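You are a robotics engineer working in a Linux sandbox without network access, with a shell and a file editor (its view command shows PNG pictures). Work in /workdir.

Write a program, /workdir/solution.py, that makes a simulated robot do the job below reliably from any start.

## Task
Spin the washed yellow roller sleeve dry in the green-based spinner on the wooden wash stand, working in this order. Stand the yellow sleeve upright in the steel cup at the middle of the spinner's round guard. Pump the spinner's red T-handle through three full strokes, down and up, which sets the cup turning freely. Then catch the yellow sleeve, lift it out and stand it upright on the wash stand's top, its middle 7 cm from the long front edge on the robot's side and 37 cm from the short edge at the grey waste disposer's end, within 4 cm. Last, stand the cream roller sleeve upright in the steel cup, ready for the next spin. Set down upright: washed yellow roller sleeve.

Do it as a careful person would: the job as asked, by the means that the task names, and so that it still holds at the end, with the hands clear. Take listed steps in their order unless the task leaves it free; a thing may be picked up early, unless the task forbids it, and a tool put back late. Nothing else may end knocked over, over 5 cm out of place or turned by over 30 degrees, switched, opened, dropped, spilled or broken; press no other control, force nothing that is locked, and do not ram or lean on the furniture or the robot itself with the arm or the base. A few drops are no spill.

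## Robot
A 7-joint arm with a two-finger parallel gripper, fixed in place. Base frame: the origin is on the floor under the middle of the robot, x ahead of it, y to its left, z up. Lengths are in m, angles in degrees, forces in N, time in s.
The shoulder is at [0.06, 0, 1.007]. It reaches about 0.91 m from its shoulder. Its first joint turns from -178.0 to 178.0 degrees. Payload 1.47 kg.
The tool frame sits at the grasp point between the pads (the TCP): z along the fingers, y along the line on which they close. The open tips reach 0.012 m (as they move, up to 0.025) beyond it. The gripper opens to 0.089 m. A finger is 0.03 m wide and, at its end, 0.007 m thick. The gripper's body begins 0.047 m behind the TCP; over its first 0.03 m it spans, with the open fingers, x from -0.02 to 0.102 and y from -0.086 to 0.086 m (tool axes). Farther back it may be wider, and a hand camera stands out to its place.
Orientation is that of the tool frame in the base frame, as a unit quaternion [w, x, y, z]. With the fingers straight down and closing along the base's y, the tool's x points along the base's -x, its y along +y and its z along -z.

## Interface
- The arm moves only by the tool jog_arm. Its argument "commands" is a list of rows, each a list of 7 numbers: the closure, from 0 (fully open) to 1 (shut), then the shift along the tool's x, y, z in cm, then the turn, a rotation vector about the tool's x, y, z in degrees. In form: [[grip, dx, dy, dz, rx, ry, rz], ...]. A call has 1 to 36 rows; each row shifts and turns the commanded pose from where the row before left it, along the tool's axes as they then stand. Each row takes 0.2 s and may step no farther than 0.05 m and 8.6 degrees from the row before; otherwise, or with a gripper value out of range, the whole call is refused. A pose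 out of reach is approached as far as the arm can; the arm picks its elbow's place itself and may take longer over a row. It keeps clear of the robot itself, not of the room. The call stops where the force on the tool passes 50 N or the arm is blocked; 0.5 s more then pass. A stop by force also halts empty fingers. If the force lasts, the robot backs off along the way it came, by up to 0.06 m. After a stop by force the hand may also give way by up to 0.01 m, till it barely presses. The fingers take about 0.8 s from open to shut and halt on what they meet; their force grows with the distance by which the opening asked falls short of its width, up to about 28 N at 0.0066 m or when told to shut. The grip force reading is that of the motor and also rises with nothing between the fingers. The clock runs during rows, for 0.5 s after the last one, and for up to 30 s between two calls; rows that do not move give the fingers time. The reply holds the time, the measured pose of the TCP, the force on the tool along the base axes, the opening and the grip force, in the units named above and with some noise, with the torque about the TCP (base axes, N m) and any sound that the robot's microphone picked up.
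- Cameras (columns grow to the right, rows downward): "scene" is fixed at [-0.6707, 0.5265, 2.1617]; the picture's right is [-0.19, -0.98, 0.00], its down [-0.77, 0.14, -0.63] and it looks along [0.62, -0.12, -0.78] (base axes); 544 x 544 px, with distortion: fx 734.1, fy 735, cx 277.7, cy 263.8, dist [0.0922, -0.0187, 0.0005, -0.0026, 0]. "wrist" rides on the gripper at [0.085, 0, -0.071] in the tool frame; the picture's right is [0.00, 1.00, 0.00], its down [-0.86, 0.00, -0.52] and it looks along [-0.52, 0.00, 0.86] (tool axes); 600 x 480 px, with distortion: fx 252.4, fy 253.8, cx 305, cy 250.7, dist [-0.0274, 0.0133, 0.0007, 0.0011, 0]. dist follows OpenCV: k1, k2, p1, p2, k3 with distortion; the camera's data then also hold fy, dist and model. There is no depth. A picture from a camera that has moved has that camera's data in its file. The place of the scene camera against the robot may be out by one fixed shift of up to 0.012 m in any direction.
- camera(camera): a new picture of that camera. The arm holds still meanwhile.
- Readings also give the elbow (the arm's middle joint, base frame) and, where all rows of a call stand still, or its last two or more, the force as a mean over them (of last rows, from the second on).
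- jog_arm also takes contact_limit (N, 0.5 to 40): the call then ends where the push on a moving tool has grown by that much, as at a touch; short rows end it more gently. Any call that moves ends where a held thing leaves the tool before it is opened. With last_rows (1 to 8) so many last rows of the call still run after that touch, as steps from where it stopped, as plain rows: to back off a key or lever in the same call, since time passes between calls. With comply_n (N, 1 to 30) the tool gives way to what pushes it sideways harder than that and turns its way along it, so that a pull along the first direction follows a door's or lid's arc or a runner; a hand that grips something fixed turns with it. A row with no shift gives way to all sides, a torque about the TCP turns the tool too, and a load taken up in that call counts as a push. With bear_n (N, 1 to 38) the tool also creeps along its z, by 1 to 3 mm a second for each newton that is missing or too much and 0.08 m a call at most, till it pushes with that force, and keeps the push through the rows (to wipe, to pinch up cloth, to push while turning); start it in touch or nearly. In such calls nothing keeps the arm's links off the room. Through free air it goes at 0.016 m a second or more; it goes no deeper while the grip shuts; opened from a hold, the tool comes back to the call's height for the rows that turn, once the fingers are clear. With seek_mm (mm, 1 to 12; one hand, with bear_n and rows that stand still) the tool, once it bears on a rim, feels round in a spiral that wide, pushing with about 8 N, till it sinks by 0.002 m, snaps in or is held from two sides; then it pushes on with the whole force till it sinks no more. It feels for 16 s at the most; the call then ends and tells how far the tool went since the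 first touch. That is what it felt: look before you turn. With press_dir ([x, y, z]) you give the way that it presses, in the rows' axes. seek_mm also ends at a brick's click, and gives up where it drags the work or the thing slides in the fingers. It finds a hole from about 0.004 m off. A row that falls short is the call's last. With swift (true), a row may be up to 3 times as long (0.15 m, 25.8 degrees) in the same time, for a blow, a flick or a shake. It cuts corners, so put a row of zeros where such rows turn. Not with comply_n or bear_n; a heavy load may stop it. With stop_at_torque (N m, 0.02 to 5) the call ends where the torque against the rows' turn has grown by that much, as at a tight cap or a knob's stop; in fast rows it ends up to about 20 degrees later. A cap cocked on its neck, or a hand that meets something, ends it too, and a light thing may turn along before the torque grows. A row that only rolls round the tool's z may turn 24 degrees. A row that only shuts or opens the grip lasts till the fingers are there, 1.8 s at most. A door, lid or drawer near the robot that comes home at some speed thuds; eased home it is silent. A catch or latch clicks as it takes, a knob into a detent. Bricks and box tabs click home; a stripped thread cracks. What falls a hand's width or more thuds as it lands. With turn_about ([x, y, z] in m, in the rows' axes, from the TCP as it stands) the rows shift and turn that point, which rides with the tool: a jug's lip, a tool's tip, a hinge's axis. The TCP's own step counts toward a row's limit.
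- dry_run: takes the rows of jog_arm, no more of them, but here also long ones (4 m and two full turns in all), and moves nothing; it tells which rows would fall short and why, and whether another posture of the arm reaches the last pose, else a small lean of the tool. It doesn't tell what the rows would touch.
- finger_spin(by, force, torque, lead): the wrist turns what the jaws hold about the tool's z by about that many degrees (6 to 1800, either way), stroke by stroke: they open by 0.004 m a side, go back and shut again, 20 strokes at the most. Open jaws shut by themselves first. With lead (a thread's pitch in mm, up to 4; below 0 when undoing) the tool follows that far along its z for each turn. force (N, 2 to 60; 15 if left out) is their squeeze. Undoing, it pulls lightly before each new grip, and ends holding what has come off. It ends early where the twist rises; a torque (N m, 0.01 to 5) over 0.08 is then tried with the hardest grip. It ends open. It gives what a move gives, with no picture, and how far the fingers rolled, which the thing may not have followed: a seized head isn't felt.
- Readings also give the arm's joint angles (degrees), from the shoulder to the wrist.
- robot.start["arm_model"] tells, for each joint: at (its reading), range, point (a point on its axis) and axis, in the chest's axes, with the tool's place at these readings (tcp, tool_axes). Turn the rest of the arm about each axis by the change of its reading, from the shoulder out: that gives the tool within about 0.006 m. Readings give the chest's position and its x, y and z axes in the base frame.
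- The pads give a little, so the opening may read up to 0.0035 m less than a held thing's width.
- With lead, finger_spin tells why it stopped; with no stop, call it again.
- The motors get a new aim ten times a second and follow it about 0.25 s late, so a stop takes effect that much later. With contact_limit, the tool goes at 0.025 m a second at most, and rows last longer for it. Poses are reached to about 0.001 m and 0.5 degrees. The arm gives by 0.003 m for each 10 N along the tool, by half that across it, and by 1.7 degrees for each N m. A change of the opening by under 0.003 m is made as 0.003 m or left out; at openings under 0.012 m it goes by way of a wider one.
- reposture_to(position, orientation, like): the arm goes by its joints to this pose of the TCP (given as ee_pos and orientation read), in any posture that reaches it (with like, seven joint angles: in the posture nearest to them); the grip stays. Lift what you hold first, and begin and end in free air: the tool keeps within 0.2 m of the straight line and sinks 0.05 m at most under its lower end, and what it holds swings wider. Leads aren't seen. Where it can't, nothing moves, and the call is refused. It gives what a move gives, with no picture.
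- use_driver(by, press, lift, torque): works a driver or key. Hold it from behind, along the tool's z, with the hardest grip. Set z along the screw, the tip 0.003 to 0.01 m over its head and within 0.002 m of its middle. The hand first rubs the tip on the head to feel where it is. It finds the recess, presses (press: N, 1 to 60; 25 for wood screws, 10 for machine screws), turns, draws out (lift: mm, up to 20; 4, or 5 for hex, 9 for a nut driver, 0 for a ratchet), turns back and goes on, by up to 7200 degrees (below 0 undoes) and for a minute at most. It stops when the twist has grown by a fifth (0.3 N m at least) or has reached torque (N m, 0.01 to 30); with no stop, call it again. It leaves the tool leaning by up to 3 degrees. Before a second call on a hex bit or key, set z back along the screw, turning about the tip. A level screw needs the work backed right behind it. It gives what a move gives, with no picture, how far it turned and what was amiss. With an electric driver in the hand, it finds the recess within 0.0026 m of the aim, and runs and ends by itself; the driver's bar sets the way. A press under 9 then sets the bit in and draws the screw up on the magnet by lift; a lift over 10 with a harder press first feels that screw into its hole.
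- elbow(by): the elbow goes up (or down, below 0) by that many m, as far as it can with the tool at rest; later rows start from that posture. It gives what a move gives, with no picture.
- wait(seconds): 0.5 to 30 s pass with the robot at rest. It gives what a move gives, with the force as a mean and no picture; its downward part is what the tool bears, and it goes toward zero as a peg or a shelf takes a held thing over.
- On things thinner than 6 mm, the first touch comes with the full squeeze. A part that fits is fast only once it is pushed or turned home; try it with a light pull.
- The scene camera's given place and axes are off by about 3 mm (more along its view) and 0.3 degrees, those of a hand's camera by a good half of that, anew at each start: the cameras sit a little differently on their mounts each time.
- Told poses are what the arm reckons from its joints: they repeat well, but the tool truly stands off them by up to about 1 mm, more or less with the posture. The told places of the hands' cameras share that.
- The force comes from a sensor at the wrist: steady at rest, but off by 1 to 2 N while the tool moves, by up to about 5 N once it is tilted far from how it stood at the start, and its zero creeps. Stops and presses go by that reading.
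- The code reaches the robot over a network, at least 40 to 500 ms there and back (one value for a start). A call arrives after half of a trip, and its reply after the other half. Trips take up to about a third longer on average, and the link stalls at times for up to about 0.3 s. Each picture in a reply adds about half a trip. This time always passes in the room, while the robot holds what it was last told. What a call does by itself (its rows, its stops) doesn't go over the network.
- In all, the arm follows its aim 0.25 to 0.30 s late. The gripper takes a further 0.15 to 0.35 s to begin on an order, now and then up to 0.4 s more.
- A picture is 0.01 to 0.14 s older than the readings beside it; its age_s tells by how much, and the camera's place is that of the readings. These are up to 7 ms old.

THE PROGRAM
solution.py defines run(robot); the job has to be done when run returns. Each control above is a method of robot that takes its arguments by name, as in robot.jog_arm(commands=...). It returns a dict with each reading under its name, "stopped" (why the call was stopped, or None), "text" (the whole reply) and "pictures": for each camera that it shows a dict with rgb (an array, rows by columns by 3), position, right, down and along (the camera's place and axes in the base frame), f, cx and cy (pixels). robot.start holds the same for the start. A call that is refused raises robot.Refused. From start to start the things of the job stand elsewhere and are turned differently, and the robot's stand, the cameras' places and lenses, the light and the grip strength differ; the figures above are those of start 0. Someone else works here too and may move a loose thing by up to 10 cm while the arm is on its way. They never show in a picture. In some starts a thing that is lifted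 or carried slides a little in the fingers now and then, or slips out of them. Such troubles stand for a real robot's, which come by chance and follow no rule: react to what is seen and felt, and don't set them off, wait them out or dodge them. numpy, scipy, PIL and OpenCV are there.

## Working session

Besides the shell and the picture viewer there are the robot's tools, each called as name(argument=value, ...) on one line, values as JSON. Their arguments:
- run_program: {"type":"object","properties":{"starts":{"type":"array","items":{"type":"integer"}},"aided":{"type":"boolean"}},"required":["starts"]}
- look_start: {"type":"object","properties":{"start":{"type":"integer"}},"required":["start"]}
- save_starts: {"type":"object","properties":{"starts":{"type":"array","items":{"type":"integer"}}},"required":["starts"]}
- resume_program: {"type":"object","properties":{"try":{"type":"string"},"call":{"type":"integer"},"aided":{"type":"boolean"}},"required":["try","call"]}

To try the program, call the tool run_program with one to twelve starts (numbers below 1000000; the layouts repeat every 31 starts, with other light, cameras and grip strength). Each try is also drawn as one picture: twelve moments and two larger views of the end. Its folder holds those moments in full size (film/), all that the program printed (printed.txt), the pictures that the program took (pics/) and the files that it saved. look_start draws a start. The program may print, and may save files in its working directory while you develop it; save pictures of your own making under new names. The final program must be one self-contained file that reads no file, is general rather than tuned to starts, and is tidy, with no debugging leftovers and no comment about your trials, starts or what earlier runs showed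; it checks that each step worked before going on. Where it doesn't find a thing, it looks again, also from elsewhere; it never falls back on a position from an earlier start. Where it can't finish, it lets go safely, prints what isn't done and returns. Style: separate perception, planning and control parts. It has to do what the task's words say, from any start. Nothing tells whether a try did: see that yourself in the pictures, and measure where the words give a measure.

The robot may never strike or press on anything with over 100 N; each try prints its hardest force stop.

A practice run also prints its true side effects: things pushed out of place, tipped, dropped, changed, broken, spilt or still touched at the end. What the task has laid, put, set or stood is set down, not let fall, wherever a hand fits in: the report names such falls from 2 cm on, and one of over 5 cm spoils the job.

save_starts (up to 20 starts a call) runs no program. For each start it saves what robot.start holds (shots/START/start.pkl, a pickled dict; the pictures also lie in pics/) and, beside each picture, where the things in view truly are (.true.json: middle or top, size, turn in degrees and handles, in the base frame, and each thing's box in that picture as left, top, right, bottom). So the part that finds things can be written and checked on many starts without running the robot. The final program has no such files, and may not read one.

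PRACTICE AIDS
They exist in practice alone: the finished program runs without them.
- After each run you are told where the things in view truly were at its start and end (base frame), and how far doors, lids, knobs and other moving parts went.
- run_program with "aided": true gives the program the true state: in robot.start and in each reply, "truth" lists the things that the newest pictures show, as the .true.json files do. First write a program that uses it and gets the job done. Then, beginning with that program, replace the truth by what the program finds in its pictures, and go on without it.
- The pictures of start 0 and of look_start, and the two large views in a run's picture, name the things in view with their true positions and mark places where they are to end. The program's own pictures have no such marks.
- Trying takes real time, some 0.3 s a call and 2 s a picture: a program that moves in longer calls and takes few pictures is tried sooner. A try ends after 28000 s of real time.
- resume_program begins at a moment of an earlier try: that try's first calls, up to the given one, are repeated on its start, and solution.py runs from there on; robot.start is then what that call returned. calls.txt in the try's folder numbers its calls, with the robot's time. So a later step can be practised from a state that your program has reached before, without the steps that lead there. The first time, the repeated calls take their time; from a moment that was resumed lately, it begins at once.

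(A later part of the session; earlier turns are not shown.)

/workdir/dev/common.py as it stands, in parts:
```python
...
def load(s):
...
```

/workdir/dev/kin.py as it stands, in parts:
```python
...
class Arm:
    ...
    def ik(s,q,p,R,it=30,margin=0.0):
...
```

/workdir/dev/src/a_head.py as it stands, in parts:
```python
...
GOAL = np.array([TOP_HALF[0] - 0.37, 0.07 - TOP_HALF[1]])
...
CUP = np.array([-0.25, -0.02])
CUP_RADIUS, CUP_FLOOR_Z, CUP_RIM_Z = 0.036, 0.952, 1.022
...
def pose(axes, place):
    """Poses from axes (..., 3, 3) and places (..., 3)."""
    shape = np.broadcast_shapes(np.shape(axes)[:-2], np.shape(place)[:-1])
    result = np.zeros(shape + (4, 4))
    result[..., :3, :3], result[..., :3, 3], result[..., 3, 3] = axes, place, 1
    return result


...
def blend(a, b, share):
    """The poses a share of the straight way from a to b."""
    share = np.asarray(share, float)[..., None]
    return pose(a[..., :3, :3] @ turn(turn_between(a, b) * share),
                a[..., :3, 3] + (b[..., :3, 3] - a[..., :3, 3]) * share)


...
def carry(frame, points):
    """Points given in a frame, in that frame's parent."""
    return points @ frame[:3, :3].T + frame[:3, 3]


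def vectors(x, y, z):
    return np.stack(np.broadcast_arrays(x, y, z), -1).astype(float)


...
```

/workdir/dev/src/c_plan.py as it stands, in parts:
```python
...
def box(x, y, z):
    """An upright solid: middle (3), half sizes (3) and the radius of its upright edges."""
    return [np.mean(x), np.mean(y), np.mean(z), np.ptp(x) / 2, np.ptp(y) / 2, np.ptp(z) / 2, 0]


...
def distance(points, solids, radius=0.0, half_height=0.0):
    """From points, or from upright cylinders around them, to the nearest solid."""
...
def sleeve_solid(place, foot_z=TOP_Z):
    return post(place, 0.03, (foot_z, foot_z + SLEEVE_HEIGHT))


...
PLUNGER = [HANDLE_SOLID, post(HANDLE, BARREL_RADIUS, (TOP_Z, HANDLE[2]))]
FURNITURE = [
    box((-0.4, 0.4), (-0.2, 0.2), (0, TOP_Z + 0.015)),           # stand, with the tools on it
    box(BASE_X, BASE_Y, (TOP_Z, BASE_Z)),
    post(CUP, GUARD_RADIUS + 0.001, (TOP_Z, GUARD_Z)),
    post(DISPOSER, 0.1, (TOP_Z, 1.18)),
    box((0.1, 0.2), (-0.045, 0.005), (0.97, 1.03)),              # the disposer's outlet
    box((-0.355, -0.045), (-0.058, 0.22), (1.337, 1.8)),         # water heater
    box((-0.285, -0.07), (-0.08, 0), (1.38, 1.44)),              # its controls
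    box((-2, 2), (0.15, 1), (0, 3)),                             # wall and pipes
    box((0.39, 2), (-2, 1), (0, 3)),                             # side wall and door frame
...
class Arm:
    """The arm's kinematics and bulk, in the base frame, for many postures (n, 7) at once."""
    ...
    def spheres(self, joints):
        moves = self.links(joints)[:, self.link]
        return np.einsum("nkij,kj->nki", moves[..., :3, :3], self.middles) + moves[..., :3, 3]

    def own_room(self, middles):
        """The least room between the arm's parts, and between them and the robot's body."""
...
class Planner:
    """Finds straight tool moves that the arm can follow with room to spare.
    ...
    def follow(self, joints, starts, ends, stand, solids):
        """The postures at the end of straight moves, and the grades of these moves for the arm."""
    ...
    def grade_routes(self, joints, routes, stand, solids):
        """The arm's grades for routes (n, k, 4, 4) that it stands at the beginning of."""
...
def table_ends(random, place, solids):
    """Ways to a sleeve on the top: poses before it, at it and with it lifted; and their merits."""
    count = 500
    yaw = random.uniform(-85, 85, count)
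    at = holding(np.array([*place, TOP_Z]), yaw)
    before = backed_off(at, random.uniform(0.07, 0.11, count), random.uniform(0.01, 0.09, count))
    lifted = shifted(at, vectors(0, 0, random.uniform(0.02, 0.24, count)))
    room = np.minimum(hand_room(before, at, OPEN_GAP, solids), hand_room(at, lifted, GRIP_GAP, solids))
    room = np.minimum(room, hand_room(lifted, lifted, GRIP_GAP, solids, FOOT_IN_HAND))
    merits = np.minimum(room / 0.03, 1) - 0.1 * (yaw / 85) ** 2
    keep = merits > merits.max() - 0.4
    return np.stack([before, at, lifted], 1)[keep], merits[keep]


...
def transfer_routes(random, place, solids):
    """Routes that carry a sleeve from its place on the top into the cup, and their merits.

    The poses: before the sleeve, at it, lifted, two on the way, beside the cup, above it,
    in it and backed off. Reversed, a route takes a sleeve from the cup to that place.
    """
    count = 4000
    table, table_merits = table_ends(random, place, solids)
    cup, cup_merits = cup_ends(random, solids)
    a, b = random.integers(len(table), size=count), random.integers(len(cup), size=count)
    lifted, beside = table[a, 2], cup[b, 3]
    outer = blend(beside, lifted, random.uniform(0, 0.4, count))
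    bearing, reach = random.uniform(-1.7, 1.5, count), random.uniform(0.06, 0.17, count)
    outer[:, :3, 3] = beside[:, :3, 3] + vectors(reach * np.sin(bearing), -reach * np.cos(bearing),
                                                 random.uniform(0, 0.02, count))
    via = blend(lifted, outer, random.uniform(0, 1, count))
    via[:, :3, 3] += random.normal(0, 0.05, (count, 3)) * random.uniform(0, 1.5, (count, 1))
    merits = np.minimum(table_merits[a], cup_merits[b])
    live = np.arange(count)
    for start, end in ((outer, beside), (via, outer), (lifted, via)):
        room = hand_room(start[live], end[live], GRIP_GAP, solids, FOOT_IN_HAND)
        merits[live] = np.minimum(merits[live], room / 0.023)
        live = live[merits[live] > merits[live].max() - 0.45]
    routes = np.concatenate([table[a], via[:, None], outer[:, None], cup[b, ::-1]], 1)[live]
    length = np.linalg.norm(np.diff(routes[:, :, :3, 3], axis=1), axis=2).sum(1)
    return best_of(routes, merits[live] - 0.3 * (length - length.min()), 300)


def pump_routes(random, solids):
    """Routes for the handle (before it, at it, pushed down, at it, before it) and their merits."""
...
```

```bash
cd /workdir/dev; cat > tplan2.py <<'E'
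import sys,time
exec(open('src/a_head.py').read()+open('src/c_plan.py').read())
from common import load
import kin
from kin import rot_of
np.set_printoptions(precision=3,suppress=True,linewidth=170)
for s in map(int,sys.argv[1:]):
    d,th,R,c=load(s);stand=pose(R,c);inv=np.linalg.inv(stand)
    ye,cr=[carry(inv,np.array(th[n]['centre']))[:2] for n in ('washed roller sleeve','roller sleeve')]
    arm=Arm(d);P=Planner(arm);A=kin.Arm(d)
    print('start',s,'shoulder',carry(inv,arm.points[0]),'yellow',ye,'cream',cr)
    fix=FURNITURE+PLUNGER;Y,C,K,G=sleeve_solid(ye),sleeve_solid(cr),sleeve_solid(CUP,CUP_FLOOR_Z),sleeve_solid(GOAL)
    rng=P.random
    def rev(r): return r[0][:,::-1],r[1]
    for name,mk,sol in (('in',lambda:transfer_routes(rng,ye,fix+[C]),fix+[Y,C]),('pump',lambda:pump_routes(rng,FURNITURE+[C,K]),fix+[C,K]),
                        ('out',lambda:rev(transfer_routes(rng,GOAL,fix+[C])),fix+[C,K]),('cream',lambda:transfer_routes(rng,cr,fix+[G]),fix+[C,G])):
        routes,m=mk();w=np.exp(6*m);k=rng.choice(len(m),1500,p=w/w.sum());T=stand@routes[k,0]
        q,e=A.ik(rng.uniform(A.lim[:,0],A.lim[:,1],(1500,7)),T[:,:3,3],T[:,:3,:3],40,0.2);ok=e<5e-4;q=q[ok];k=k[ok]
        _,g=P.grade_routes(q,routes[k],stand,sol);sc=np.minimum(g,m[k]);o=np.argsort(-sc)
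        print('   %-5s n %3d best %.2f (m %.2f) n>.7 %d of %d'%(name,len(m),sc.max(),m.max(),(sc>.7).sum(),len(q)),np.degrees(q[o[0]]).round(),np.degrees(q[o[1]]).round())
E
export OMP_NUM_THREADS=1 OPENBLAS_NUM_THREADS=1; (python tplan2.py $(seq 0 15) > o1.txt 2>&1 &  python tplan2.py $(seq 16 30) > o2.txt 2>&1; wait); cat o1.txt o2.txt
```

```text
start 0 shoulder [ 0.103 -0.538  1.007] yellow [ 0.047 -0.156] cream [-0.074 -0.175]
   in    n  30 best 0.10 (m 0.94) n>.7 0 of 409 [  81.  -54.  -53.  130. -164.  -49.  -67.] [  81.  -54.  -53.  130. -164.  -49.  -67.]
   pump  n 300 best 0.68 (m 0.68) n>.7 0 of 635 [-139.   17. -164.  111.   23.   52.   10.] [-139.   17. -164.  111.   23.   52.   10.]
   out   n  14 best 0.10 (m 0.83) n>.7 0 of 640 [ 164.  -60.  -53.  131. -102.   60. -110.] [ 164.  -60.  -53.  131. -102.   60. -110.]
   cream n 300 best 0.93 (m 0.95) n>.7 19 of 547 [ 45.  16.  83. 104. -61. 124. -48.] [  79.  -76.   15.  167.  -35.   39. -123.]
start 1 shoulder [ 0.003 -0.638  1.007] yellow [-0.022 -0.166] cream [-0.143 -0.177]
   in    n  19 best 0.71 (m 0.81) n>.7 3 of 542 [ -69.  107.  128.  157.  -85.   59. -157.] [-38.  90. 146. 145.  91. -75.  48.]
   pump  n 300 best 0.87 (m 0.87) n>.7 134 of 576 [119. -26. -59. 117. -27.  28.  35.] [153. -69. -58. 112. -83.  66.  62.]
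   out   n  33 best 0.89 (m 0.89) n>.7 19 of 694 [101.  -3. -17. 108. -71.  50. -91.] [ 98.  -3. -13. 108. -71.  50. -91.]
   cream n 300 best 0.95 (m 0.95) n>.7 80 of 601 [  97.  -54.  -19.  153.  -79.   40. -105.] [  56.  -56.    7.  164.  -40.    9. -131.]
start 2 shoulder [-0.247 -0.488  1.007] yellow [ 0.021 -0.17 ] cream [-0.276 -0.174]
   in    n 300 best 0.90 (m 0.90) n>.7 112 of 479 [ 33. -76. -49. 151.  -2.  45. 128.] [  68.  -23.  -98.  112. -135.  -71. -108.]
   pump  n 300 best 1.00 (m 1.00) n>.7 243 of 684 [-95.  62. 137. 135. -49.  49.  15.] [ 105.  -77.  -43.  132.  -69.   68. -154.]
   out   n 300 best 0.88 (m 0.90) n>.7 117 of 634 [109. -65. -31. 132. 124. -48.  29.] [  20.  -27.  -11.  121. -122.  -55.  -78.]
   cream n 300 best 0.95 (m 0.96) n>.7 58 of 434 [  44.  -44.  -40.  140. -139.  -61.  -91.] [123. -90. -12. 138. 132. -73.  26.]
start 3 shoulder [ 0.152 -0.588  1.007] yellow [-0.008 -0.147] cream [-0.255 -0.161]
   in    n 300 best 0.71 (m 0.73) n>.7 1 of 568 [ 60.  40.  72.  76. -83. 143. -52.] [ 70. -46.  22. 153. -56.  45. -89.]
   pump  n 300 best 1.00 (m 1.00) n>.7 206 of 495 [ 82. -11.  -3. 113. -42.  41.  56.] [-48.  16. 134. 111. -56.  50.  64.]
   out   n 300 best 0.72 (m 0.72) n>.7 3 of 626 [  91.   -9.  -11.  117.  -47.   10. -132.] [ 102.   -9.  -22.  116.  -51.   11. -129.]
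   cream n 300 best 0.95 (m 0.95) n>.7 41 of 523 [-124.  -64.  -70.  107. -122.  137.  -76.] [-123.  -72.  -66.  109. -133.  142.  -83.]
start 4 shoulder [-0.19  -0.67   1.007] yellow [ 0.028 -0.178] cream [-0.171 -0.161]
   in    n  36 best 0.89 (m 0.91) n>.7 63 of 580 [-145.   73.  132.  151.  -92.   43. -126.] [-119.  102.  135.  152. -105.   78. -131.]
   pump  n 300 best 0.98 (m 0.98) n>.7 314 of 430 [-144.  -70.   52.   84.  104.  111.  138.] [ 106.  -65.  -61.   90.  -75.   79. -151.]
   out   n  17 best 0.93 (m 0.93) n>.7 37 of 716 [-99.  -8. 122.  96. 126. -36.  72.] [-117.   20.  136.  120.  -83.   36.  -98.]
   cream n 300 best 0.95 (m 0.95) n>.7 176 of 630 [ -3. -35. -16. 145.  65.  38.  89.] [ 119.  -65.  -53.  139. -107.  126.  -74.]
start 5 shoulder [ 0.003 -0.537  1.007] yellow [-0.021 -0.139] cream [-0.314 -0.173]
   in    n 300 best 0.94 (m 0.95) n>.7 72 of 464 [ 69. -23.  23. 134. -55.  87. -67.] [ 89. -71. -16. 150. 136. -41.  32.]
   pump  n 300 best 1.00 (m 1.00) n>.7 215 of 622 [ 115.  -34.  -39.  117.  -43.   61. -138.] [136. -56. -42. 129. -78.  73.  62.]
   out   n 300 best 0.94 (m 0.94) n>.7 70 of 666 [  64.  -32.   10.  138.  -55.   18. -113.] [  73.  -35.    4.  138.  -54.   22. -118.]
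   cream n 300 best 0.95 (m 0.95) n>.7 33 of 535 [ 112.  -61.  -34.  159.  -45.   15. -164.] [ 113.  -61.  -35.  158.  -47.   15. -162.]
start 6 shoulder [-0.047 -0.588  1.007] yellow [-0.045 -0.173] cream [-0.189 -0.18 ]
   in    n 218 best 0.93 (m 0.95) n>.7 17 of 496 [-38.  96. 161. 134. 110. -84.  29.] [-38.  96. 161. 134. 110. -84.  29.]
   pump  n 300 best 1.00 (m 1.00) n>.7 179 of 574 [ 131.  -40.  -54.  109.  -53.   65. -140.] [ -22.   66.  131.  106.  -82.   95. -130.]
   out   n 242 best 0.94 (m 0.94) n>.7 36 of 649 [-22.  40. 128. 122. -96.  80. -90.] [152. -36. -50. 122. -93.  75. -90.]
   cream n 300 best 0.93 (m 0.95) n>.7 93 of 541 [ 116.  -90.  -30.  169.  -84.   60. -119.] [  72.  -73.   10.  167.  -40.   33. -123.]
start 7 shoulder [-0.23  -0.53   1.007] yellow [-0.001 -0.131] cream [-0.159 -0.157]
   in    n  24 best 0.49 (m 0.95) n>.7 0 of 566 [114. -58. -62. 121.  10.  62. 109.] [ 76. -58. -36. 149.  27.  40. 112.]
   pump  n 300 best 0.87 (m 0.87) n>.7 126 of 625 [141. -55. -55. 124. -29.  46.  12.] [123. -40. -48. 125.  -0.  41.  -9.]
   out   n  20 best 0.87 (m 0.90) n>.7 5 of 565 [ 122.  -52.  -22.  146.  -63.   29. -128.] [ 102.  -49.   -8.  150.  -39.   17. -144.]
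   cream n 300 best 0.93 (m 0.95) n>.7 31 of 490 [ 116.  -85.    2.  167.  -54.   62. -115.] [  82.  -57.  -22.  148. -159.  -30.  -44.]
start 8 shoulder [ 0.018 -0.538  1.007] yellow [-0.025 -0.134] cream [-0.232 -0.164]
   in    n 300 best 0.76 (m 0.82) n>.7 6 of 462 [ -2. -32.   9. 138. -60.  86. -73.] [ -80.   80.  151.  147. -101.  157.  -80.]
   pump  n 300 best 1.00 (m 1.00) n>.7 335 of 605 [-140.  -87.   38.  117.   85.  100.  146.] [  62.  -56.  -47.  113.  -72.   87. -122.]
   out   n 300 best 0.82 (m 0.83) n>.7 25 of 563 [ 24.  -5. -11. 108. -68.  77. -80.] [ 33.  -5. -16. 105. -67.  82. -83.]
   cream n 300 best 0.94 (m 0.95) n>.7 171 of 518 [-100.   70.  156.  152.   93.  -82.   80.] [-105.  -72.   25.  149.  -93.  -84.  -76.]
start 9 shoulder [-0.047 -0.637  1.007] yellow [-0.031 -0.154] cream [-0.251 -0.166]
   in    n 300 best 0.73 (m 0.73) n>.7 21 of 586 [-69.  64. 148. 154. -93.  73. -94.] [  55.  -42.  -21.  138. -164.  -20.  -34.]
   pump  n 300 best 1.00 (m 1.00) n>.7 152 of 515 [ 151.  -47.  -64.   99.  -65.   72. -138.] [-60.  31. 125. 117. -59.  41.  45.]
   out   n 300 best 0.72 (m 0.72) n>.7 8 of 703 [ 81. -16. -16. 125.  46.   8. 127.] [-15.  44. 117. 101. 104. -44.  42.]
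   cream n 300 best 0.94 (m 0.94) n>.7 81 of 610 [-19.  61. 142. 137.  87. -71.  73.] [ 127.  -73.  -50.  152.  -95.   41. -126.]
start 10 shoulder [ 0.01  -0.47   1.007] yellow [-0.208 -0.169] cream [-0.375 -0.155]
   in    n 300 best 0.95 (m 0.95) n>.7 101 of 457 [156. -40. -46. 132. -72. 132. -48.] [164. -38. -55. 124. -71. 136. -45.]
   pump  n 300 best 1.00 (m 1.00) n>.7 220 of 628 [  87.  -53.  -35.  123.  -58.   81. -123.] [-94.  61. 149. 136. -73.  79.  65.]
   out   n 300 best 0.94 (m 0.94) n>.7 44 of 623 [ 50. -35.   0. 138. -67.  47. -96.] [  38.  -41.   11.  141.  -58.   42. -101.]
   cream n 300 best 0.94 (m 0.95) n>.7 89 of 533 [ 63.  -7.  25. 112. -61.  90. -72.] [116. -39. -26. 143. -84.  77. -78.]
start 11 shoulder [-0.148 -0.688  1.007] yellow [ 0.006 -0.134] cream [-0.188 -0.157]
   in    n  33 best 0.82 (m 0.86) n>.7 12 of 632 [ -46.   93.  136.  148. -118.  101. -113.] [ -85.   55.  139.  145.  -97.   55. -101.]
   pump  n 300 best 1.00 (m 1.00) n>.7 280 of 425 [-96. -79.  44.  88. 112. 111. 142.] [ 152.  -48.  -74.   88.  -62.   69. -152.]
   out   n  28 best 0.83 (m 0.83) n>.7 39 of 642 [-74.   8. 145. 108. -71.  46. -99.] [  77.   -7.   -9.  109.  -67.   42. -100.]
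   cream n 300 best 0.93 (m 0.95) n>.7 79 of 632 [ 40. -33.  23. 135. -55.  38. -99.] [  -6.   77.  135.  134. -121.  128.  -96.]
start 12 shoulder [-0.033 -0.488  1.007] yellow [-0.005 -0.166] cream [-0.127 -0.158]
   in    n  31 best 0.95 (m 0.95) n>.7 11 of 491 [ 26. -92.  -8. 141. 129. -77.  33.] [ 35. -94.  -5. 143. 125. -84.  39.]
   pump  n 300 best 0.80 (m 0.80) n>.7 98 of 623 [  39.   63. -141.  119.   80.  108.  -36.] [-127.   80.  140.  120.  -65.   86.   59.]
   out   n  19 best 0.86 (m 0.95) n>.7 9 of 644 [ 11. -31.  -1. 129. 119. -41.  72.] [-113. -105.   33.  147.   97.   87.  139.]
   cream n 300 best 0.94 (m 0.95) n>.7 110 of 442 [-71. -31.  78. 115. 145. -76. 101.] [-110.  -62.    7.  151. -110.  -84.  -85.]
start 13 shoulder [-0.082 -0.537  1.007] yellow [-0.124 -0.158] cream [-0.309 -0.165]
   in    n 300 best 0.94 (m 0.94) n>.7 133 of 448 [  41.   42. -154.  134.   73.  123.   65.] [ 57. -98. -22. 124. 122. -83.   8.]
   pump  n 300 best 1.00 (m 1.00) n>.7 333 of 607 [-148.  -81.   38.  120.   85.  100.  133.] [  37.  -53.  -46.  117.  -59.   74. -138.]
   out   n 300 best 0.94 (m 0.94) n>.7 108 of 616 [ -90.  -40.   30.  129. -106.  -43.  -64.] [ 45. -42. -29. 136.  96. -56.  82.]
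   cream n 300 best 0.95 (m 0.95) n>.7 207 of 549 [ 30. -58. -31. 133. 152. -34.   2.] [ 32. -60. -31. 134. 147. -36.   7.]
start 14 shoulder [-0.182 -0.638  1.007] yellow [-0.008 -0.166] cream [-0.224 -0.165]
   in    n 288 best 0.81 (m 0.83) n>.7 65 of 612 [-148.   71.  140.  148. -104.  103.  -91.] [  55.   53. -133.  125. -146.  -31.    3.]
   pump  n 300 best 1.00 (m 1.00) n>.7 292 of 535 [  40.  -38.  -69.   99.  -46.   60. -160.] [-120.   87.  134.  115. -101.   90.   36.]
   out   n 229 best 0.88 (m 0.88) n>.7 57 of 622 [ 15. -20. -33. 118. -78.  50. -96.] [ -36.  -17.    8.  120.  -63.   37. -102.]
   cream n 300 best 0.95 (m 0.95) n>.7 187 of 558 [  87.   60. -146.  139. -129.  -33.  -24.] [ 34. -70. -30. 156. -92.  81. -95.]
start 15 shoulder [-0.04  -0.62   1.007] yellow [-0.066 -0.159] cream [-0.264 -0.174]
   in    n 300 best 0.82 (m 0.82) n>.7 168 of 581 [ 146.  -63.  -53.  119. -110.  153.  -72.] [ 131.  -72.  -44.  145. -101.  140.  -71.]
   pump  n 300 best 1.00 (m 1.00) n>.7 302 of 573 [-115.  -86.   41.  107.   99.  104.  142.] [ 106.  -51.  -60.  102.  -69.   77. -134.]
   out   n 300 best 0.83 (m 0.83) n>.7 78 of 686 [-97. -52.  55. 107. -79. -76. -66.] [-87.  23. 128. 109. 121. -29.  47.]
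   cream n 300 best 0.95 (m 0.96) n>.7 169 of 563 [ -42.   84.  134.  151. -116.  119.  -92.] [  55.  -53.  -38.  157.  -47.    7. -164.]
start 16 shoulder [-0.198 -0.538  1.007] yellow [-0.18  -0.169] cream [-0.366 -0.155]
   in    n 300 best 0.94 (m 0.95) n>.7 82 of 448 [146. -87. -14. 164. -82. 122. -89.] [126. -94. -28. 123. 132. -75.  -0.]
   pump  n 300 best 1.00 (m 1.00) n>.7 207 of 640 [-91.  50. 137. 132. -49.  41.  21.] [ -28.   87.  146.  112.  -89.  111. -144.]
   out   n 300 best 0.95 (m 0.95) n>.7 95 of 597 [  56.  -41.    3.  144.  -58.   27. -112.] [140. -57. -31. 135.  93. -72.  73.]
   cream n 300 best 0.95 (m 0.95) n>.7 76 of 535 [ 114.  -84.  -23.  167.  -77.   55. -118.] [  37.  -24.  -16.  141. -113.  -62. -109.]
start 17 shoulder [ 0.11  -0.47   1.007] yellow [-0.061 -0.159] cream [-0.173 -0.157]
   in    n  19 best 0.26 (m 0.92) n>.7 0 of 436 [101. -48.  -2. 146. 113. -84.  96.] [101. -48.  -2. 146. 113. -84.  96.]
   pump  n 300 best 0.98 (m 0.99) n>.7 134 of 514 [  41.  -25.   -4.  117.  -25.   60. -136.] [  85.  -32.  -34.  114.  -47.   72. -121.]
   out   n  17 best 0.37 (m 0.93) n>.7 0 of 589 [ 46. -11.  18. 111. -64.  68. -88.] [  11.   45.   99.   90. -107.  131.  -76.]
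   cream n 300 best 0.94 (m 0.95) n>.7 86 of 537 [ 75. -10.  13. 119. -57. 100. -64.] [ 80. -10.   8. 118. -57. 101. -64.]
start 18 shoulder [-0.183 -0.638  1.007] yellow [-0.054 -0.159] cream [-0.284 -0.163]
   in    n 300 best 0.92 (m 0.93) n>.7 204 of 583 [-45.  24. -66.  92.  73. 121.  57.] [-134.  102.  151.  132.   94.  -84.   25.]
   pump  n 300 best 1.00 (m 1.00) n>.7 291 of 536 [  40.  -38.  -69.   99.  -46.   59. -160.] [-120.   87.  133.  115. -101.   90.   36.]
   out   n 300 best 0.90 (m 0.90) n>.7 152 of 689 [ -51.   -7.   -8.  111. -116.  -33.  -77.] [ -46.   -7.  -13.  111. -117.  -32.  -76.]
   cream n 300 best 0.95 (m 0.96) n>.7 191 of 576 [ -95.  -64.   43.  132. -134.  -37.   -8.] [ -97. -100.   49.  151.   77.   56.  161.]
start 19 shoulder [-0.14  -0.62   1.007] yellow [-0.181 -0.17 ] cream [-0.355 -0.16 ]
   in    n 300 best 0.95 (m 0.95) n>.7 152 of 556 [105. -13. -50. 131. 102. -80. 121.] [105. -57. -39. 146. -93. 112. -74.]
   pump  n 300 best 1.00 (m 1.00) n>.7 319 of 553 [-125.  -82.   43.  108.  101.  106.  132.] [  84.  -41.  -63.  104.  -50.   62. -153.]
   out   n 300 best 0.94 (m 0.94) n>.7 131 of 718 [-101.  -53.   55.  114.  -80.  -70.  -67.] [-75. -76.  56. 130.  98.  53. 135.]
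   cream n 300 best 0.95 (m 0.95) n>.7 174 of 601 [120. -66. -39. 150.  81. -78.  84.] [ -88.  -23.   61.  124.  -93.  -84. -110.]
start 20 shoulder [-0.14  -0.62   1.007] yellow [-0.017 -0.151] cream [-0.273 -0.16 ]
   in    n 300 best 0.86 (m 0.86) n>.7 239 of 564 [-104.   40.  139.  139.  -88.   97.  -69.] [ 58. -71. -34. 156. -96.  76. -97.]
   pump  n 300 best 1.00 (m 1.00) n>.7 312 of 550 [-125.  -82.   43.  108.  101.  106.  132.] [  84.  -41.  -63.  104.  -50.   62. -153.]
   out   n 300 best 0.84 (m 0.85) n>.7 153 of 736 [-97. -84.  50. 132. 120.  92. 115.] [ 79. -25. -56. 107. 148. -24.  12.]
   cream n 300 best 0.94 (m 0.94) n>.7 186 of 613 [-81.  84. 144. 147.  97. -63.  47.] [  74. -105.  -54.  158.  -83.   55. -158.]
start 21 shoulder [-0.28  -0.58   1.007] yellow [ 0.024 -0.167] cream [-0.267 -0.171]
   in    n 300 best 0.84 (m 0.86) n>.7 114 of 528 [102. -59. -61. 138.   6.  36. 116.] [ 26.   1. -12. 103.  62.  97.  70.]
   pump  n 300 best 1.00 (m 1.00) n>.7 222 of 586 [ 69. -15.  -3. 113.  20.  44. 146.] [-152.   13. -148.  105.   30.   55.  141.]
   out   n 300 best 0.84 (m 0.84) n>.7 57 of 672 [ 56. -28.  12. 133.  76.  45.  93.] [ 99. -30. -20. 136.  57.  27. 103.]
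   cream n 300 best 0.95 (m 0.96) n>.7 51 of 502 [ -1.  89. 141. 111. 133. -74. -14.] [  37.  -59.   10.  141. -122.  -51.  -56.]
start 22 shoulder [ 0.103 -0.538  1.007] yellow [-0.013 -0.129] cream [-0.112 -0.164]
   in    n  20 best 0.10 (m 0.64) n>.7 0 of 545 [ -92.   50.  136.  138. -164.  -30.  -56.] [  88.  -50.  -44.  138. -164.  -30.  -56.]
   pump  n 300 best 0.72 (m 0.76) n>.7 39 of 621 [ 25. -19.  29. 110.  30.  55.   6.] [-139.   17. -164.  111.   23.   53.   10.]
   out   n  20 best 0.10 (m 0.91) n>.7 0 of 589 [-116.   21. -164.  127.  -53.   17. -115.] [-116.   21. -164.  127.  -53.   17. -115.]
   cream n 300 best 0.94 (m 0.95) n>.7 12 of 560 [ 32.  16.  97. 105. -67. 121. -56.] [  71.  -65.   15.  163.  -35.   25. -125.]
start 23 shoulder [-0.197 -0.637  1.007] yellow [ 0.042 -0.168] cream [-0.142 -0.156]
   in    n  46 best 0.94 (m 0.94) n>.7 44 of 593 [ 66. -47. -32. 149. -93.  45. -93.] [ 101.  -73.  -45.  151. -106.   80.  -99.]
   pump  n 300 best 0.85 (m 0.85) n>.7 170 of 555 [  87.   58. -119.   97.  102.  108.  -43.] [-39.  75. 122.  97. -66.  73.  33.]
   out   n  15 best 0.96 (m 0.96) n>.7 34 of 654 [116. -18. -34. 119. 101. -45.  85.] [ 68. -14.   5. 117. 117. -33.  75.]
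   cream n 300 best 0.94 (m 0.95) n>.7 128 of 612 [ -12.   62.  126.  131. -103.  137.  -68.] [-38.  33. 131. 138.  88. -84. 112.]
start 24 shoulder [-0.28  -0.58   1.007] yellow [-0.036 -0.175] cream [-0.154 -0.162]
   in    n  31 best 0.91 (m 0.91) n>.7 14 of 468 [ 61. -36. -32. 140.  51.  59.  85.] [ 82. -49. -45. 142.  33.  47.  98.]
   pump  n 300 best 0.87 (m 0.87) n>.7 96 of 533 [-27.  54. 114. 111. -32.  48.   8.] [-112.  -24.  151.   65. -122.  -76.  136.]
   out   n  15 best 0.73 (m 0.92) n>.7 5 of 681 [ 70. -43.  17. 143.  27.  14. 164.] [ 70. -43.  17. 143.  27.  14. 164.]
   cream n 300 best 0.94 (m 0.94) n>.7 69 of 525 [  67.  -41.  -30.  144. -130.  -41.  -85.] [ -44.  107.  136.  162.  -86.   65. -144.]
start 25 shoulder [-0.09  -0.62   1.007] yellow [ 0.022 -0.163] cream [-0.166 -0.168]
   in    n  47 best 0.89 (m 0.89) n>.7 15 of 622 [ 63. -81. -41. 135. 114. -52.  21.] [-97. -10.  36. 119.  65.  99.  62.]
   pump  n 300 best 0.94 (m 0.94) n>.7 266 of 547 [-126.  -75.   45.  101.  103.  113.  143.] [  90.  -42.  -66.  101.  -44.   60. -149.]
   out   n  16 best 0.88 (m 0.88) n>.7 70 of 685 [-95. -10. 132.  95. 121. -48.  83.] [ 17.   8.  29.  97. 107. -57.  90.]
   cream n 300 best 0.94 (m 0.95) n>.7 195 of 613 [122. -67. -37. 146. -97. 125. -78.] [ -38.   83.  141.  147. -113.  147.  -85.]
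start 26 shoulder [-0.198 -0.638  1.007] yellow [-0.012 -0.125] cream [-0.116 -0.161]
   in    n  14 best 0.56 (m 0.87) n>.7 0 of 483 [ 48.  -8. -55. 108.  60.  82.  79.] [ 81. -32. -72. 110.  35.  64.  93.]
   pump  n 300 best 0.72 (m 0.76) n>.7 48 of 546 [-102.  -43.   80.   75.   83.  104.  -37.] [-104.  -49.   74.   75.   91.  110.  -38.]
   out   n  21 best 0.91 (m 0.91) n>.7 18 of 671 [119.  -3. -39.  98. 115. -52.  78.] [ 63.  -2.  14.  98. 118. -50.  76.]
   cream n 300 best 0.95 (m 0.95) n>.7 151 of 614 [119. -43. -33. 143. -86.  93. -73.] [104. -64. -53. 120. 147. -41. -15.]
start 27 shoulder [ 0.053 -0.587  1.007] yellow [ 0.01  -0.144] cream [-0.222 -0.16 ]
   in    n 222 best 0.81 (m 0.81) n>.7 10 of 533 [  17.   74.  125.  129. -111.  161.  -62.] [  65.  -63.    3.  155.  -49.   40. -120.]
   pump  n 300 best 1.00 (m 1.00) n>.7 212 of 603 [ 152.  -39.  -59.  104.  -62.   73. -126.] [-57.  30. 136. 120. -62.  50.  59.]
   out   n 151 best 0.83 (m 0.83) n>.7 19 of 549 [ 65.   6.  35.  97. -70.  73. -85.] [ 72.   5.  27.  99. -70.  71. -84.]
   cream n 300 best 0.95 (m 0.95) n>.7 65 of 566 [127. -28. -16. 138. -78.  69. -77.] [-10.  55. 139. 146.  81. -73.  91.]
start 28 shoulder [-0.14  -0.67   1.007] yellow [ 0.04  -0.161] cream [-0.101 -0.174]
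   in    n  22 best 0.91 (m 0.91) n>.7 36 of 595 [  54. -105.  -58.  148.  -95.   59. -155.] [-135.   89.  119.  148.  -88.   42. -155.]
   pump  n 300 best 0.72 (m 0.76) n>.7 40 of 532 [-55.  78. 133.  73. -81.  98.  33.] [123. -75. -51.  73. -76.  95.  33.]
   out   n  15 best 0.96 (m 0.96) n>.7 60 of 714 [  99.   77. -117.  121.   93.   46.  149.] [  93.   87. -122.  122.   99.   56.  150.]
   cream n 300 best 0.95 (m 0.95) n>.7 228 of 620 [-109.  -39.   50.  144.  -83.  -84. -112.] [-95.  83. 141. 131. 103. -63.  29.]
start 29 shoulder [-0.247 -0.488  1.007] yellow [-0.214 -0.161] cream [-0.376 -0.156]
   in    n 300 best 0.93 (m 0.95) n>.7 71 of 453 [  34.  -30.  -53.  139. -136.  -72. -111.] [ 110. -103.  -27.  139.  135.  -73.    3.]
   pump  n 300 best 1.00 (m 1.00) n>.7 239 of 684 [-95.  62. 137. 135. -49.  49.  15.] [ 105.  -77.  -43.  132.  -69.   68. -154.]
   out   n 300 best 0.94 (m 0.94) n>.7 92 of 572 [ 43. -56.   0. 155.  31.  18. 147.] [  73.  -64.  -18.  156.  -63.   34. -127.]
   cream n 300 best 0.94 (m 0.95) n>.7 51 of 440 [  35.  -32.  -23.  140. -123.  -70. -102.] [114. -70.  -8. 141. 134. -54.  40.]
start 30 shoulder [-0.233 -0.688  1.007] yellow [-0.179 -0.17 ] cream [-0.281 -0.17 ]
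   in    n 300 best 0.91 (m 0.91) n>.7 217 of 578 [-136.    2.   51.  110.   62.   88.   67.] [-56. -23. -23. 128.  61.  63.  83.]
   pump  n 300 best 1.00 (m 1.00) n>.7 268 of 451 [ -22.   82. -140.   84.  125.  119.  140.] [   5.   70. -122.  103.  105.   87.  -57.]
   out   n 300 best 0.90 (m 0.90) n>.7 163 of 681 [ -33.    6.  -35.   98. -109.  -41.  -81.] [ -37.    6.  -30.   98. -110.  -41.  -81.]
   cream n 300 best 0.95 (m 0.96) n>.7 187 of 623 [-12. -45. -32. 152.  36.  11. 116.] [  50.  -89.  -44.  153. -110.   87. -112.]
```

```bash
cd /workdir/dev; python - <<'E'
s=open('src/c_plan.py').read()
s=s.replace("""    box((-0.285, -0.07), (-0.08, 0), (1.38, 1.44)),              # its controls
""","""    box((-0.28, -0.24), (-0.08, 0), (1.385, 1.425)),             # its knob
    box((-0.105, -0.075), (-0.068, 0), (1.395, 1.435)),          # its switch
""")
s=s.replace("random.uniform(0.02, 0.24, count)","random.uniform(0.03, 0.3, count).clip(0, 0.255)")
s=s.replace("""    via = blend(lifted, outer, random.uniform(0, 1, count))
    via[:, :3, 3] += random.normal(0, 0.05, (count, 3)) * random.uniform(0, 1.5, (count, 1))
""","""    via = blend(lifted, outer, random.uniform(0, 1, count))
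    via[:, :3, 3] += random.normal(0, 0.05, (count, 3)) * random.uniform(0, 1.5, (count, 1))
    over = (lifted[:, 2, 3] > outer[:, 2, 3] + 0.06) & (random.random(count) < 0.7)
    via[over, :3, 3] = vectors(outer[:, 0, 3], outer[:, 1, 3], lifted[:, 2, 3])[over]
""")
s=s.replace("count = 4000","count = 8000")
s=s.replace("merits[live] - 0.3 * (length - length.min()), 300)","merits[live] - 0.15 * (length - length.min()), 500)")
open('src/c_plan.py','w').write(s)
E
export OMP_NUM_THREADS=1 OPENBLAS_NUM_THREADS=1; (python tplan2.py 0 1 3 7 8 > o1.txt 2>&1 &  python tplan2.py 12 17 22 24 26 > o2.txt 2>&1; wait); cat o1.txt o2.txt
```

```text
start 0 shoulder [ 0.103 -0.538  1.007] yellow [ 0.047 -0.156] cream [-0.074 -0.175]
   in    n 500 best 0.10 (m 0.95) n>.7 0 of 420 [-110.   83.  148.  156.   -1.   45.  145.] [  5. -88.   6. 168.  63.  69. 114.]
   pump  n 300 best 0.56 (m 0.64) n>.7 0 of 624 [ 67. -17.  -6. 112.  14.  51.  17.] [-96.  18. 160. 112.   7.  50.  22.]
   out   n 500 best 0.10 (m 0.95) n>.7 0 of 679 [ -68.   25.  151.  128.  -66.   18. -121.] [  -5.  -72.   69.  118.   48.   36. -164.]
   cream n 500 best 0.94 (m 0.95) n>.7 8 of 558 [150. -10. -27. 114. -59. 112. -60.] [ 25.  33. 120. 109. -76. 138. -55.]
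start 1 shoulder [ 0.003 -0.638  1.007] yellow [-0.022 -0.166] cream [-0.143 -0.177]
   in    n 500 best 0.89 (m 0.92) n>.7 13 of 547 [ -90.   81.  130.  162.  -75.   32. -151.] [  78.  -70.  -45.  164.  -58.   18. -162.]
   pump  n 300 best 0.86 (m 0.86) n>.7 193 of 550 [-81.  15. 136. 114.   3.  31.  13.] [-28.  66. 121. 108. -75.  65.  59.]
   out   n 500 best 0.90 (m 0.92) n>.7 27 of 689 [ -12.   56.  119.  121. -109.   71. -103.] [120.  -8. -36. 109. -72.  46. -97.]
   cream n 500 best 0.95 (m 0.95) n>.7 97 of 604 [  15.   95.  138.  152. -129.  146.  -98.] [ 91. -15.  10. 129. -64.  81. -68.]
start 3 shoulder [ 0.152 -0.588  1.007] yellow [-0.008 -0.147] cream [-0.255 -0.161]
   in    n 500 best 0.73 (m 0.74) n>.7 3 of 576 [  65.  -54.   13.  158.  -52.   29. -108.] [ 65.  19.  45.  88. -65. 121. -58.]
   pump  n 300 best 1.00 (m 1.00) n>.7 228 of 511 [-152.  -88.  -42.  110. -129.  126. -119.] [  36.  -13.   38.  112.  -29.   38. -133.]
   out   n 500 best 0.74 (m 0.75) n>.7 2 of 670 [  89.   -9.  -10.  117.  -45.    9. -134.] [ 107.  -14.  -27.  123.  -68.   10. -115.]
   cream n 500 best 0.95 (m 0.96) n>.7 68 of 595 [  64.   62.  106.   93. -126.  141.  -79.] [-119.  -55.  -77.   96. -115.  135.  -74.]
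start 7 shoulder [-0.23  -0.53   1.007] yellow [-0.001 -0.131] cream [-0.159 -0.157]
   in    n 448 best 0.88 (m 0.95) n>.7 1 of 518 [108. -36. -71. 116.  33.  75.  84.] [ 102.  -78.  -44.  156.  -58.   32. -164.]
   pump  n 300 best 0.86 (m 0.86) n>.7 156 of 604 [-27.  66. 125. 117. -43.  60.  22.] [105. -26. -37. 119.  22.  51. -24.]
   out   n 392 best 0.81 (m 0.95) n>.7 1 of 594 [ 54. -60.  25. 146.  64.  37. 131.] [ 82. -50.  14. 156.  27.   8. 164.]
   cream n 500 best 0.95 (m 0.96) n>.7 28 of 444 [135. -81. -32. 142. 137. -49.   8.] [129. -77. -20. 141. 139. -51.  21.]
start 8 shoulder [ 0.018 -0.538  1.007] yellow [-0.025 -0.134] cream [-0.232 -0.164]
   in    n 500 best 0.82 (m 0.84) n>.7 17 of 487 [-115.   39.  149.  131.  -75.  123.  -65.] [-143.   30.  164.  130.  -67.  108.  -68.]
   pump  n 300 best 1.00 (m 1.00) n>.7 343 of 577 [ -11.  -23.  -13.  116.  -22.   53. -151.] [-126.   60.  136.  126.  -80.   79. -115.]
   out   n 500 best 0.84 (m 0.84) n>.7 25 of 528 [  84.   66. -112.  113.   18.   46. -134.] [ 60.  -7. -45. 108. -71.  80. -80.]
   cream n 500 best 0.95 (m 0.95) n>.7 198 of 565 [ 15. -60.   0. 160. -66.  48. -99.] [ 15. -60.   0. 160. -65.  48. -99.]
start 12 shoulder [-0.033 -0.488  1.007] yellow [-0.005 -0.166] cream [-0.127 -0.158]
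   in    n 500 best 0.94 (m 0.94) n>.7 10 of 474 [-115.  -28.    2.  129.   56.  116.   63.] [-101.  -78.  -15.  162.   49.   85.   98.]
   pump  n 300 best 0.80 (m 0.84) n>.7 84 of 576 [ 106.   34. -164.  124.   42.   64.  -16.] [-90. -37.  26. 123.  50.  70. -22.]
   out   n 482 best 0.94 (m 0.95) n>.7 25 of 651 [ 22. -29.  -5. 122. 116. -53.  75.] [-102.  -99.   42.  147.   95.   72.  141.]
   cream n 500 best 0.95 (m 0.95) n>.7 113 of 474 [  7. -27.  20. 139. 122. -77. 110.] [ 41. -39.   2. 151. 115. -84. 111.]
start 17 shoulder [ 0.11  -0.47   1.007] yellow [-0.061 -0.159] cream [-0.173 -0.157]
   in    n 454 best 0.27 (m 0.95) n>.7 0 of 420 [  45.  -76.   18.  158.  -37.   58. -117.] [ -13.  -27.  -16.  136. -121.  -79. -106.]
   pump  n 300 best 0.98 (m 0.99) n>.7 163 of 533 [  38.  -26.   -3.  119.  -23.   56. -136.] [  20.  -32.    9.  128.  -12.   46. -142.]
   out   n 390 best 0.94 (m 0.95) n>.7 9 of 563 [ 95.  -8. -25. 109. -70.  77. -83.] [ 59.  -7.   8. 110. -66.  73. -84.]
   cream n 500 best 0.95 (m 0.96) n>.7 106 of 512 [114. -32. -16. 131. -70. 103. -72.] [ 39.   0.  46. 101. -57. 113. -65.]
start 22 shoulder [ 0.103 -0.538  1.007] yellow [-0.013 -0.129] cream [-0.112 -0.164]
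   in    n 500 best 0.10 (m 0.94) n>.7 0 of 525 [-140.   46.  164.  145.   55.   67.   89.] [  4. -52.   6. 154.  71.  82.  81.]
   pump  n 300 best 0.77 (m 0.80) n>.7 34 of 611 [-161.   20. -147.  110.   34.   57.    4.] [-157.   19. -150.  111.   32.   56.    5.]
   out   n 500 best 0.10 (m 0.95) n>.7 0 of 670 [  29.   44.  111.  109. -104.  111.  -80.] [ 50.  30.  81.  96.  84. -84.  98.]
   cream n 500 best 0.95 (m 0.95) n>.7 13 of 589 [ 50.  39.  95.  95. -81. 145. -47.] [-118.  -49.  -84.   79.  -98.  160.  -53.]
start 24 shoulder [-0.28  -0.58   1.007] yellow [-0.036 -0.175] cream [-0.154 -0.162]
   in    n 476 best 0.93 (m 0.93) n>.7 8 of 447 [ 42. -26. -19. 137.  61.  70.  74.] [ 73. -55. -32. 155.  36.  31. 107.]
   pump  n 300 best 0.86 (m 0.86) n>.7 132 of 541 [-21.  57. 114. 105. -35.  57.  11.] [112. -11. -52. 105.  35.  57. -35.]
   out   n 408 best 0.95 (m 0.96) n>.7 8 of 695 [ 86. -37.   2. 143.  32.  11. 147.] [100. -36. -11. 147.  29.   5. 143.]
   cream n 500 best 0.95 (m 0.96) n>.7 70 of 522 [ 102.  -67.  -12.  157.  -63.   42. -119.] [  12.  -27.    5.  148. -105.  -70. -116.]
start 26 shoulder [-0.198 -0.638  1.007] yellow [-0.012 -0.125] cream [-0.116 -0.161]
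   in    n 500 best 0.90 (m 0.95) n>.7 8 of 490 [ 38.   7. -54. 104.  67.  96.  67.] [ 31.   6. -47. 104.  66.  95.  67.]
   pump  n 300 best 0.79 (m 0.81) n>.7 76 of 533 [-104.  -47.   75.   75.   89.  110.  -37.] [  75.   48. -105.   75.   90.  111.  -37.]
   out   n 500 best 0.92 (m 0.96) n>.7 13 of 693 [ 19. -26.  26. 129.  69.  19. 116.] [ 122.  -62.  -57.  131.  -82.   35. -142.]
   cream n 500 best 0.95 (m 0.96) n>.7 134 of 645 [  84.  -68.  -37.  154.  -86.   41. -120.] [  -9.   94.  145.  151. -126.  148. -102.]
```

```bash
cd /workdir/dev; cat > tplan3.py <<'E'
import sys,time
exec(open('src/a_head.py').read()+open('src/c_plan.py').read())
from common import load
import kin
np.set_printoptions(precision=3,suppress=True,linewidth=170)
for s in map(int,sys.argv[1:]):
    d,th,R,c=load(s);stand=pose(R,c);inv=np.linalg.inv(stand)
    ye,cr=[carry(inv,np.array(th[n]['centre']))[:2] for n in ('washed roller sleeve','roller sleeve')]
    arm=Arm(d);P=Planner(arm);A=kin.Arm(d)
    print('start',s,'shoulder',carry(inv,arm.points[0]),'mast',carry(inv,np.array([-.11,.175,0])),'yellow',ye,'cream',cr)
    fix=FURNITURE+PLUNGER;Y,C,K,G=sleeve_solid(ye),sleeve_solid(cr),sleeve_solid(CUP,CUP_FLOOR_Z),sleeve_solid(GOAL)
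    rng=P.random;sol=fix+[Y,C]
    routes,m=transfer_routes(rng,ye,fix+[C])
    yaw=np.degrees(np.arctan2(-routes[:,:,0,2],routes[:,:,1,2]))
    print('yaw pick',np.percentile(yaw[:,0],[0,10,50,90,100]),'cup',np.percentile(yaw[:,-1],[0,10,50,90,100]))
    k=rng.choice(len(m),3000);T=stand@routes[k,0]
    q,e=A.ik(rng.uniform(A.lim[:,0],A.lim[:,1],(3000,7)),T[:,:3,3],T[:,:3,:3],40,0.2);ok=e<5e-4;q=q[ok];k=k[ok]
    for leg in range(8):
        q,g=P.follow(q,routes[k,leg],routes[k,leg+1],stand,sol)
        bad=g<0.35;mid=arm.spheres(q[bad]);L=arm.link<6
        room=(distance(carry(inv,mid[:,L]),sol)-arm.radii[L]).min(1);own=arm.own_room(mid);lim=np.minimum(q[bad]-arm.limits[:,0],arm.limits[:,1]-q[bad])
        print(leg,len(q),'bad',bad.sum(),'room',(room<.014).sum(),'own',(own<.009).sum(),'lim',(lim<.086).sum(0))
        q=q[~bad];k=k[~bad]
        if not len(q): break
        if leg in(2,3): print(np.degrees(q[:6]).round(),yaw[k[:6]][:,[0,3,4,-1]].round(),routes[k[:6],3:5,:3,3].reshape(-1,6))
E
python tplan3.py 0 22 17
```

```text
start 0 shoulder [ 0.103 -0.538  1.007] mast [-0.141 -0.535  0.   ] yellow [ 0.047 -0.156] cream [-0.074 -0.175]
yaw pick [ 0.625 13.389 35.85  56.948 64.822] cup [-28.573 -23.316  -6.134  21.193  27.433]
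0 868 bad 558 room 279 own 248 lim [ 0 20 10  0  0  0  0]
1 310 bad 33 room 0 own 12 lim [ 0  0 19  0  0  0  2]
2 277 bad 250 room 0 own 159 lim [ 1  0 46  0 40  0 37]
[[  61.  -33.   14.  117.   20.   31.  166.]
 [  79.  -34.    5.  116.  -33.   40. -141.]
 [  29.  -33.   41.  105.  -20.   47. -134.]
 [  61.  -30.   11.  115.   34.   34.  148.]
 [ -99.    7.  165.   72. -161.  -53.  -21.]
 [  33.   -8.   32.   73. -149.  -55.  -27.]] [[ 39.  35.  27.  26.]
 [ 13.  14.  18.  19.]
 [  2.  -9. -14. -17.]
 [ 55.  43.  14.  -1.]
 [ 53.  39.  -9. -26.]
 [ 53.  45.  14.   3.]] [[-0.173 -0.144  1.35  -0.173 -0.144  1.268]
 [-0.145 -0.152  1.35  -0.145 -0.152  1.274]
 [-0.137 -0.113  1.35  -0.137 -0.113  1.26 ]
 [-0.172 -0.128  1.346 -0.172 -0.128  1.266]
 [-0.133 -0.124  1.35  -0.133 -0.124  1.269]
 [-0.197 -0.162  1.35  -0.197 -0.162  1.27 ]]
3 27 bad 20 room 0 own 12 lim [0 0 3 0 2 0 6]
[[  79.  -38.    2.  132.  -35.   27. -139.]
 [  40.  -42.   35.  129.   33.   23.  169.]
 [  50.  -48.   24.  136.   27.   24.  169.]
 [  42.  -48.   33.  135.   36.   23.  167.]
 [  30.  -43.   38.  129.   35.   22.  168.]
 [  40.  -44.   32.  132.   50.   26.  148.]] [[13. 14. 18. 19.]
 [29. 27. 26. 24.]
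 [55. 43. 26. 14.]
 [62. 50. 25. 13.]
 [55. 33. 18. 10.]
 [53. 32. 32. 20.]] [[-0.145 -0.152  1.35  -0.145 -0.152  1.274]
 [-0.195 -0.152  1.35  -0.195 -0.152  1.274]
 [-0.148 -0.177  1.345 -0.148 -0.177  1.271]
 [-0.174 -0.17   1.35  -0.174 -0.17   1.257]
 [-0.149 -0.116  1.346 -0.149 -0.116  1.267]
 [-0.178 -0.155  1.35  -0.178 -0.155  1.26 ]]
4 7 bad 6 room 0 own 5 lim [0 0 0 0 0 0 4]
5 1 bad 0 room 0 own 0 lim [0 0 0 0 0 0 0]
6 1 bad 0 room 0 own 0 lim [0 0 0 0 0 0 0]
7 1 bad 0 room 0 own 0 lim [0 0 0 0 0 0 0]
start 22 shoulder [ 0.103 -0.538  1.007] mast [-0.141 -0.535  0.   ] yellow [-0.013 -0.129] cream [-0.112 -0.164]
yaw pick [21.948 35.85  52.651 66.213 70.605] cup [-28.573 -24.479  -4.913  17.988  24.988]
0 1086 bad 812 room 433 own 352 lim [ 1  9 19  0  0  0  0]
1 274 bad 14 room 0 own 1 lim [0 0 9 0 0 2 0]
2 260 bad 222 room 0 own 106 lim [ 0  0 52  0 57  0 41]
[[  32.  -40.   21.  113.   69.   68.  119.]
 [  62.  -41.   20.  120.   26.   35.  166.]
 [  69.  -19.   18.  106.   25.   29.  159.]
 [  32.  -30.   44.  106.   41.   34.  157.]
 [  65.   -6.   11.   72. -161.  -52.  -17.]
 [  35.  -31.   44.  106.   43.   35.  156.]] [[ 66.  65.  -8.  -8.]
 [ 56.  42.   6.   0.]
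 [ 65.  51.   6.  -7.]
 [ 53.  42. -16. -25.]
 [ 55.  46.  22.   6.]
 [ 53.  45.  25.  19.]] [[-0.196 -0.211  1.35  -0.196 -0.211  1.261]
 [-0.225 -0.229  1.35  -0.225 -0.229  1.269]
 [-0.303 -0.159  1.35  -0.303 -0.159  1.268]
 [-0.292 -0.156  1.35  -0.292 -0.156  1.258]
 [-0.216 -0.169  1.346 -0.216 -0.169  1.258]
 [-0.31  -0.182  1.35  -0.31  -0.182  1.269]]
3 38 bad 36 room 0 own 24 lim [ 0  0  0  0  6  0 16]
[[ 33. -39.  39. 129.  37.  20. 165.]
 [ 45. -31.  36. 125.  39.  17. 157.]] [[29. 26. 23. 19.]
 [62. 49. 36. 21.]] [[-0.18  -0.118  1.35  -0.18  -0.118  1.258]
 [-0.245 -0.136  1.35  -0.245 -0.136  1.26 ]]
4 2 bad 2 room 0 own 2 lim [0 0 0 0 0 0 2]
start 17 shoulder [ 0.11  -0.47   1.007] mast [-0.065 -0.64   0.   ] yellow [-0.061 -0.159] cream [-0.173 -0.157]
yaw pick [-2.459  7.777 40.469 80.347 84.136] cup [-28.573 -25.163 -13.337  -2.455   3.03 ]
0 886 bad 673 room 455 own 273 lim [ 1 31  1  2  0  0  0]
1 213 bad 28 room 0 own 11 lim [ 1  0 11  0  0  0  2]
2 185 bad 151 room 0 own 63 lim [ 0  0 28  9 25 29 16]
[[  11.  -68.    6.  136.   49.   63.  136.]
 [ -86.  -94.    8.  107.  109.  112.  163.]
 [  30.  -84.   35.  162.    1.   41. -142.]
 [ -87.  -93.   10.  107.  116.  113.  161.]
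 [ -85.  -88.   20.  111.  113.  107.  148.]
 [ -86.  -87.   22.  104.  127.  109.  151.]] [[ 73.  58.  14.  -8.]
 [ 73.  28. -15. -19.]
 [ 19.  16. -16. -18.]
 [ 50.  35.   7. -18.]
 [ 55.  37.  -5. -20.]
 [ 62.  50.  -6. -16.]] [[-0.11  -0.267  1.311 -0.254 -0.216  1.267]
 [-0.286 -0.197  1.35  -0.286 -0.197  1.269]
 [-0.135 -0.286  1.146 -0.287 -0.198  1.275]
 [-0.307 -0.195  1.35  -0.307 -0.195  1.259]
 [-0.251 -0.128  1.346 -0.251 -0.128  1.258]
 [-0.336 -0.146  1.35  -0.336 -0.146  1.263]]
3 34 bad 27 room 0 own 11 lim [ 0  0  2  0  1  3 15]
[[ -81. -105.   20.  115.  101.   98.  167.]
 [  98.   10.  -28.   76.  123.  -73.   76.]
 [ 102.   19.  -42.   68.  131.  -75.   74.]
 [  66.    9.   10.   77.  115.  -77.   79.]
 [  16.  -13.   55.   99.  -53.   75.  -96.]
 [ -78.  -47.   87.   44. -164.  -70.   39.]] [[65. 47. 17.  2.]
 [19.  7.  2. -8.]
 [ 8. -0. -6. -7.]
 [19.  7.  2. -8.]
 [ 2.  1. -4. -5.]
 [37. 33.  4.  1.]] [[-0.273 -0.138  1.35  -0.273 -0.138  1.275]
 [-0.242 -0.137  1.35  -0.242 -0.137  1.275]
 [-0.238 -0.128  1.336 -0.238 -0.128  1.266]
 [-0.242 -0.137  1.35  -0.242 -0.137  1.275]
 [-0.307 -0.18   1.35  -0.307 -0.18   1.274]
 [-0.316 -0.127  1.35  -0.316 -0.127  1.267]]
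4 7 bad 2 room 0 own 0 lim [0 0 0 0 0 0 2]
5 5 bad 0 room 0 own 0 lim [0 0 0 0 0 0 0]
6 5 bad 0 room 0 own 0 lim [0 0 0 0 0 0 0]
7 5 bad 2 room 0 own 2 lim [0 0 0 0 0 0 0]
```

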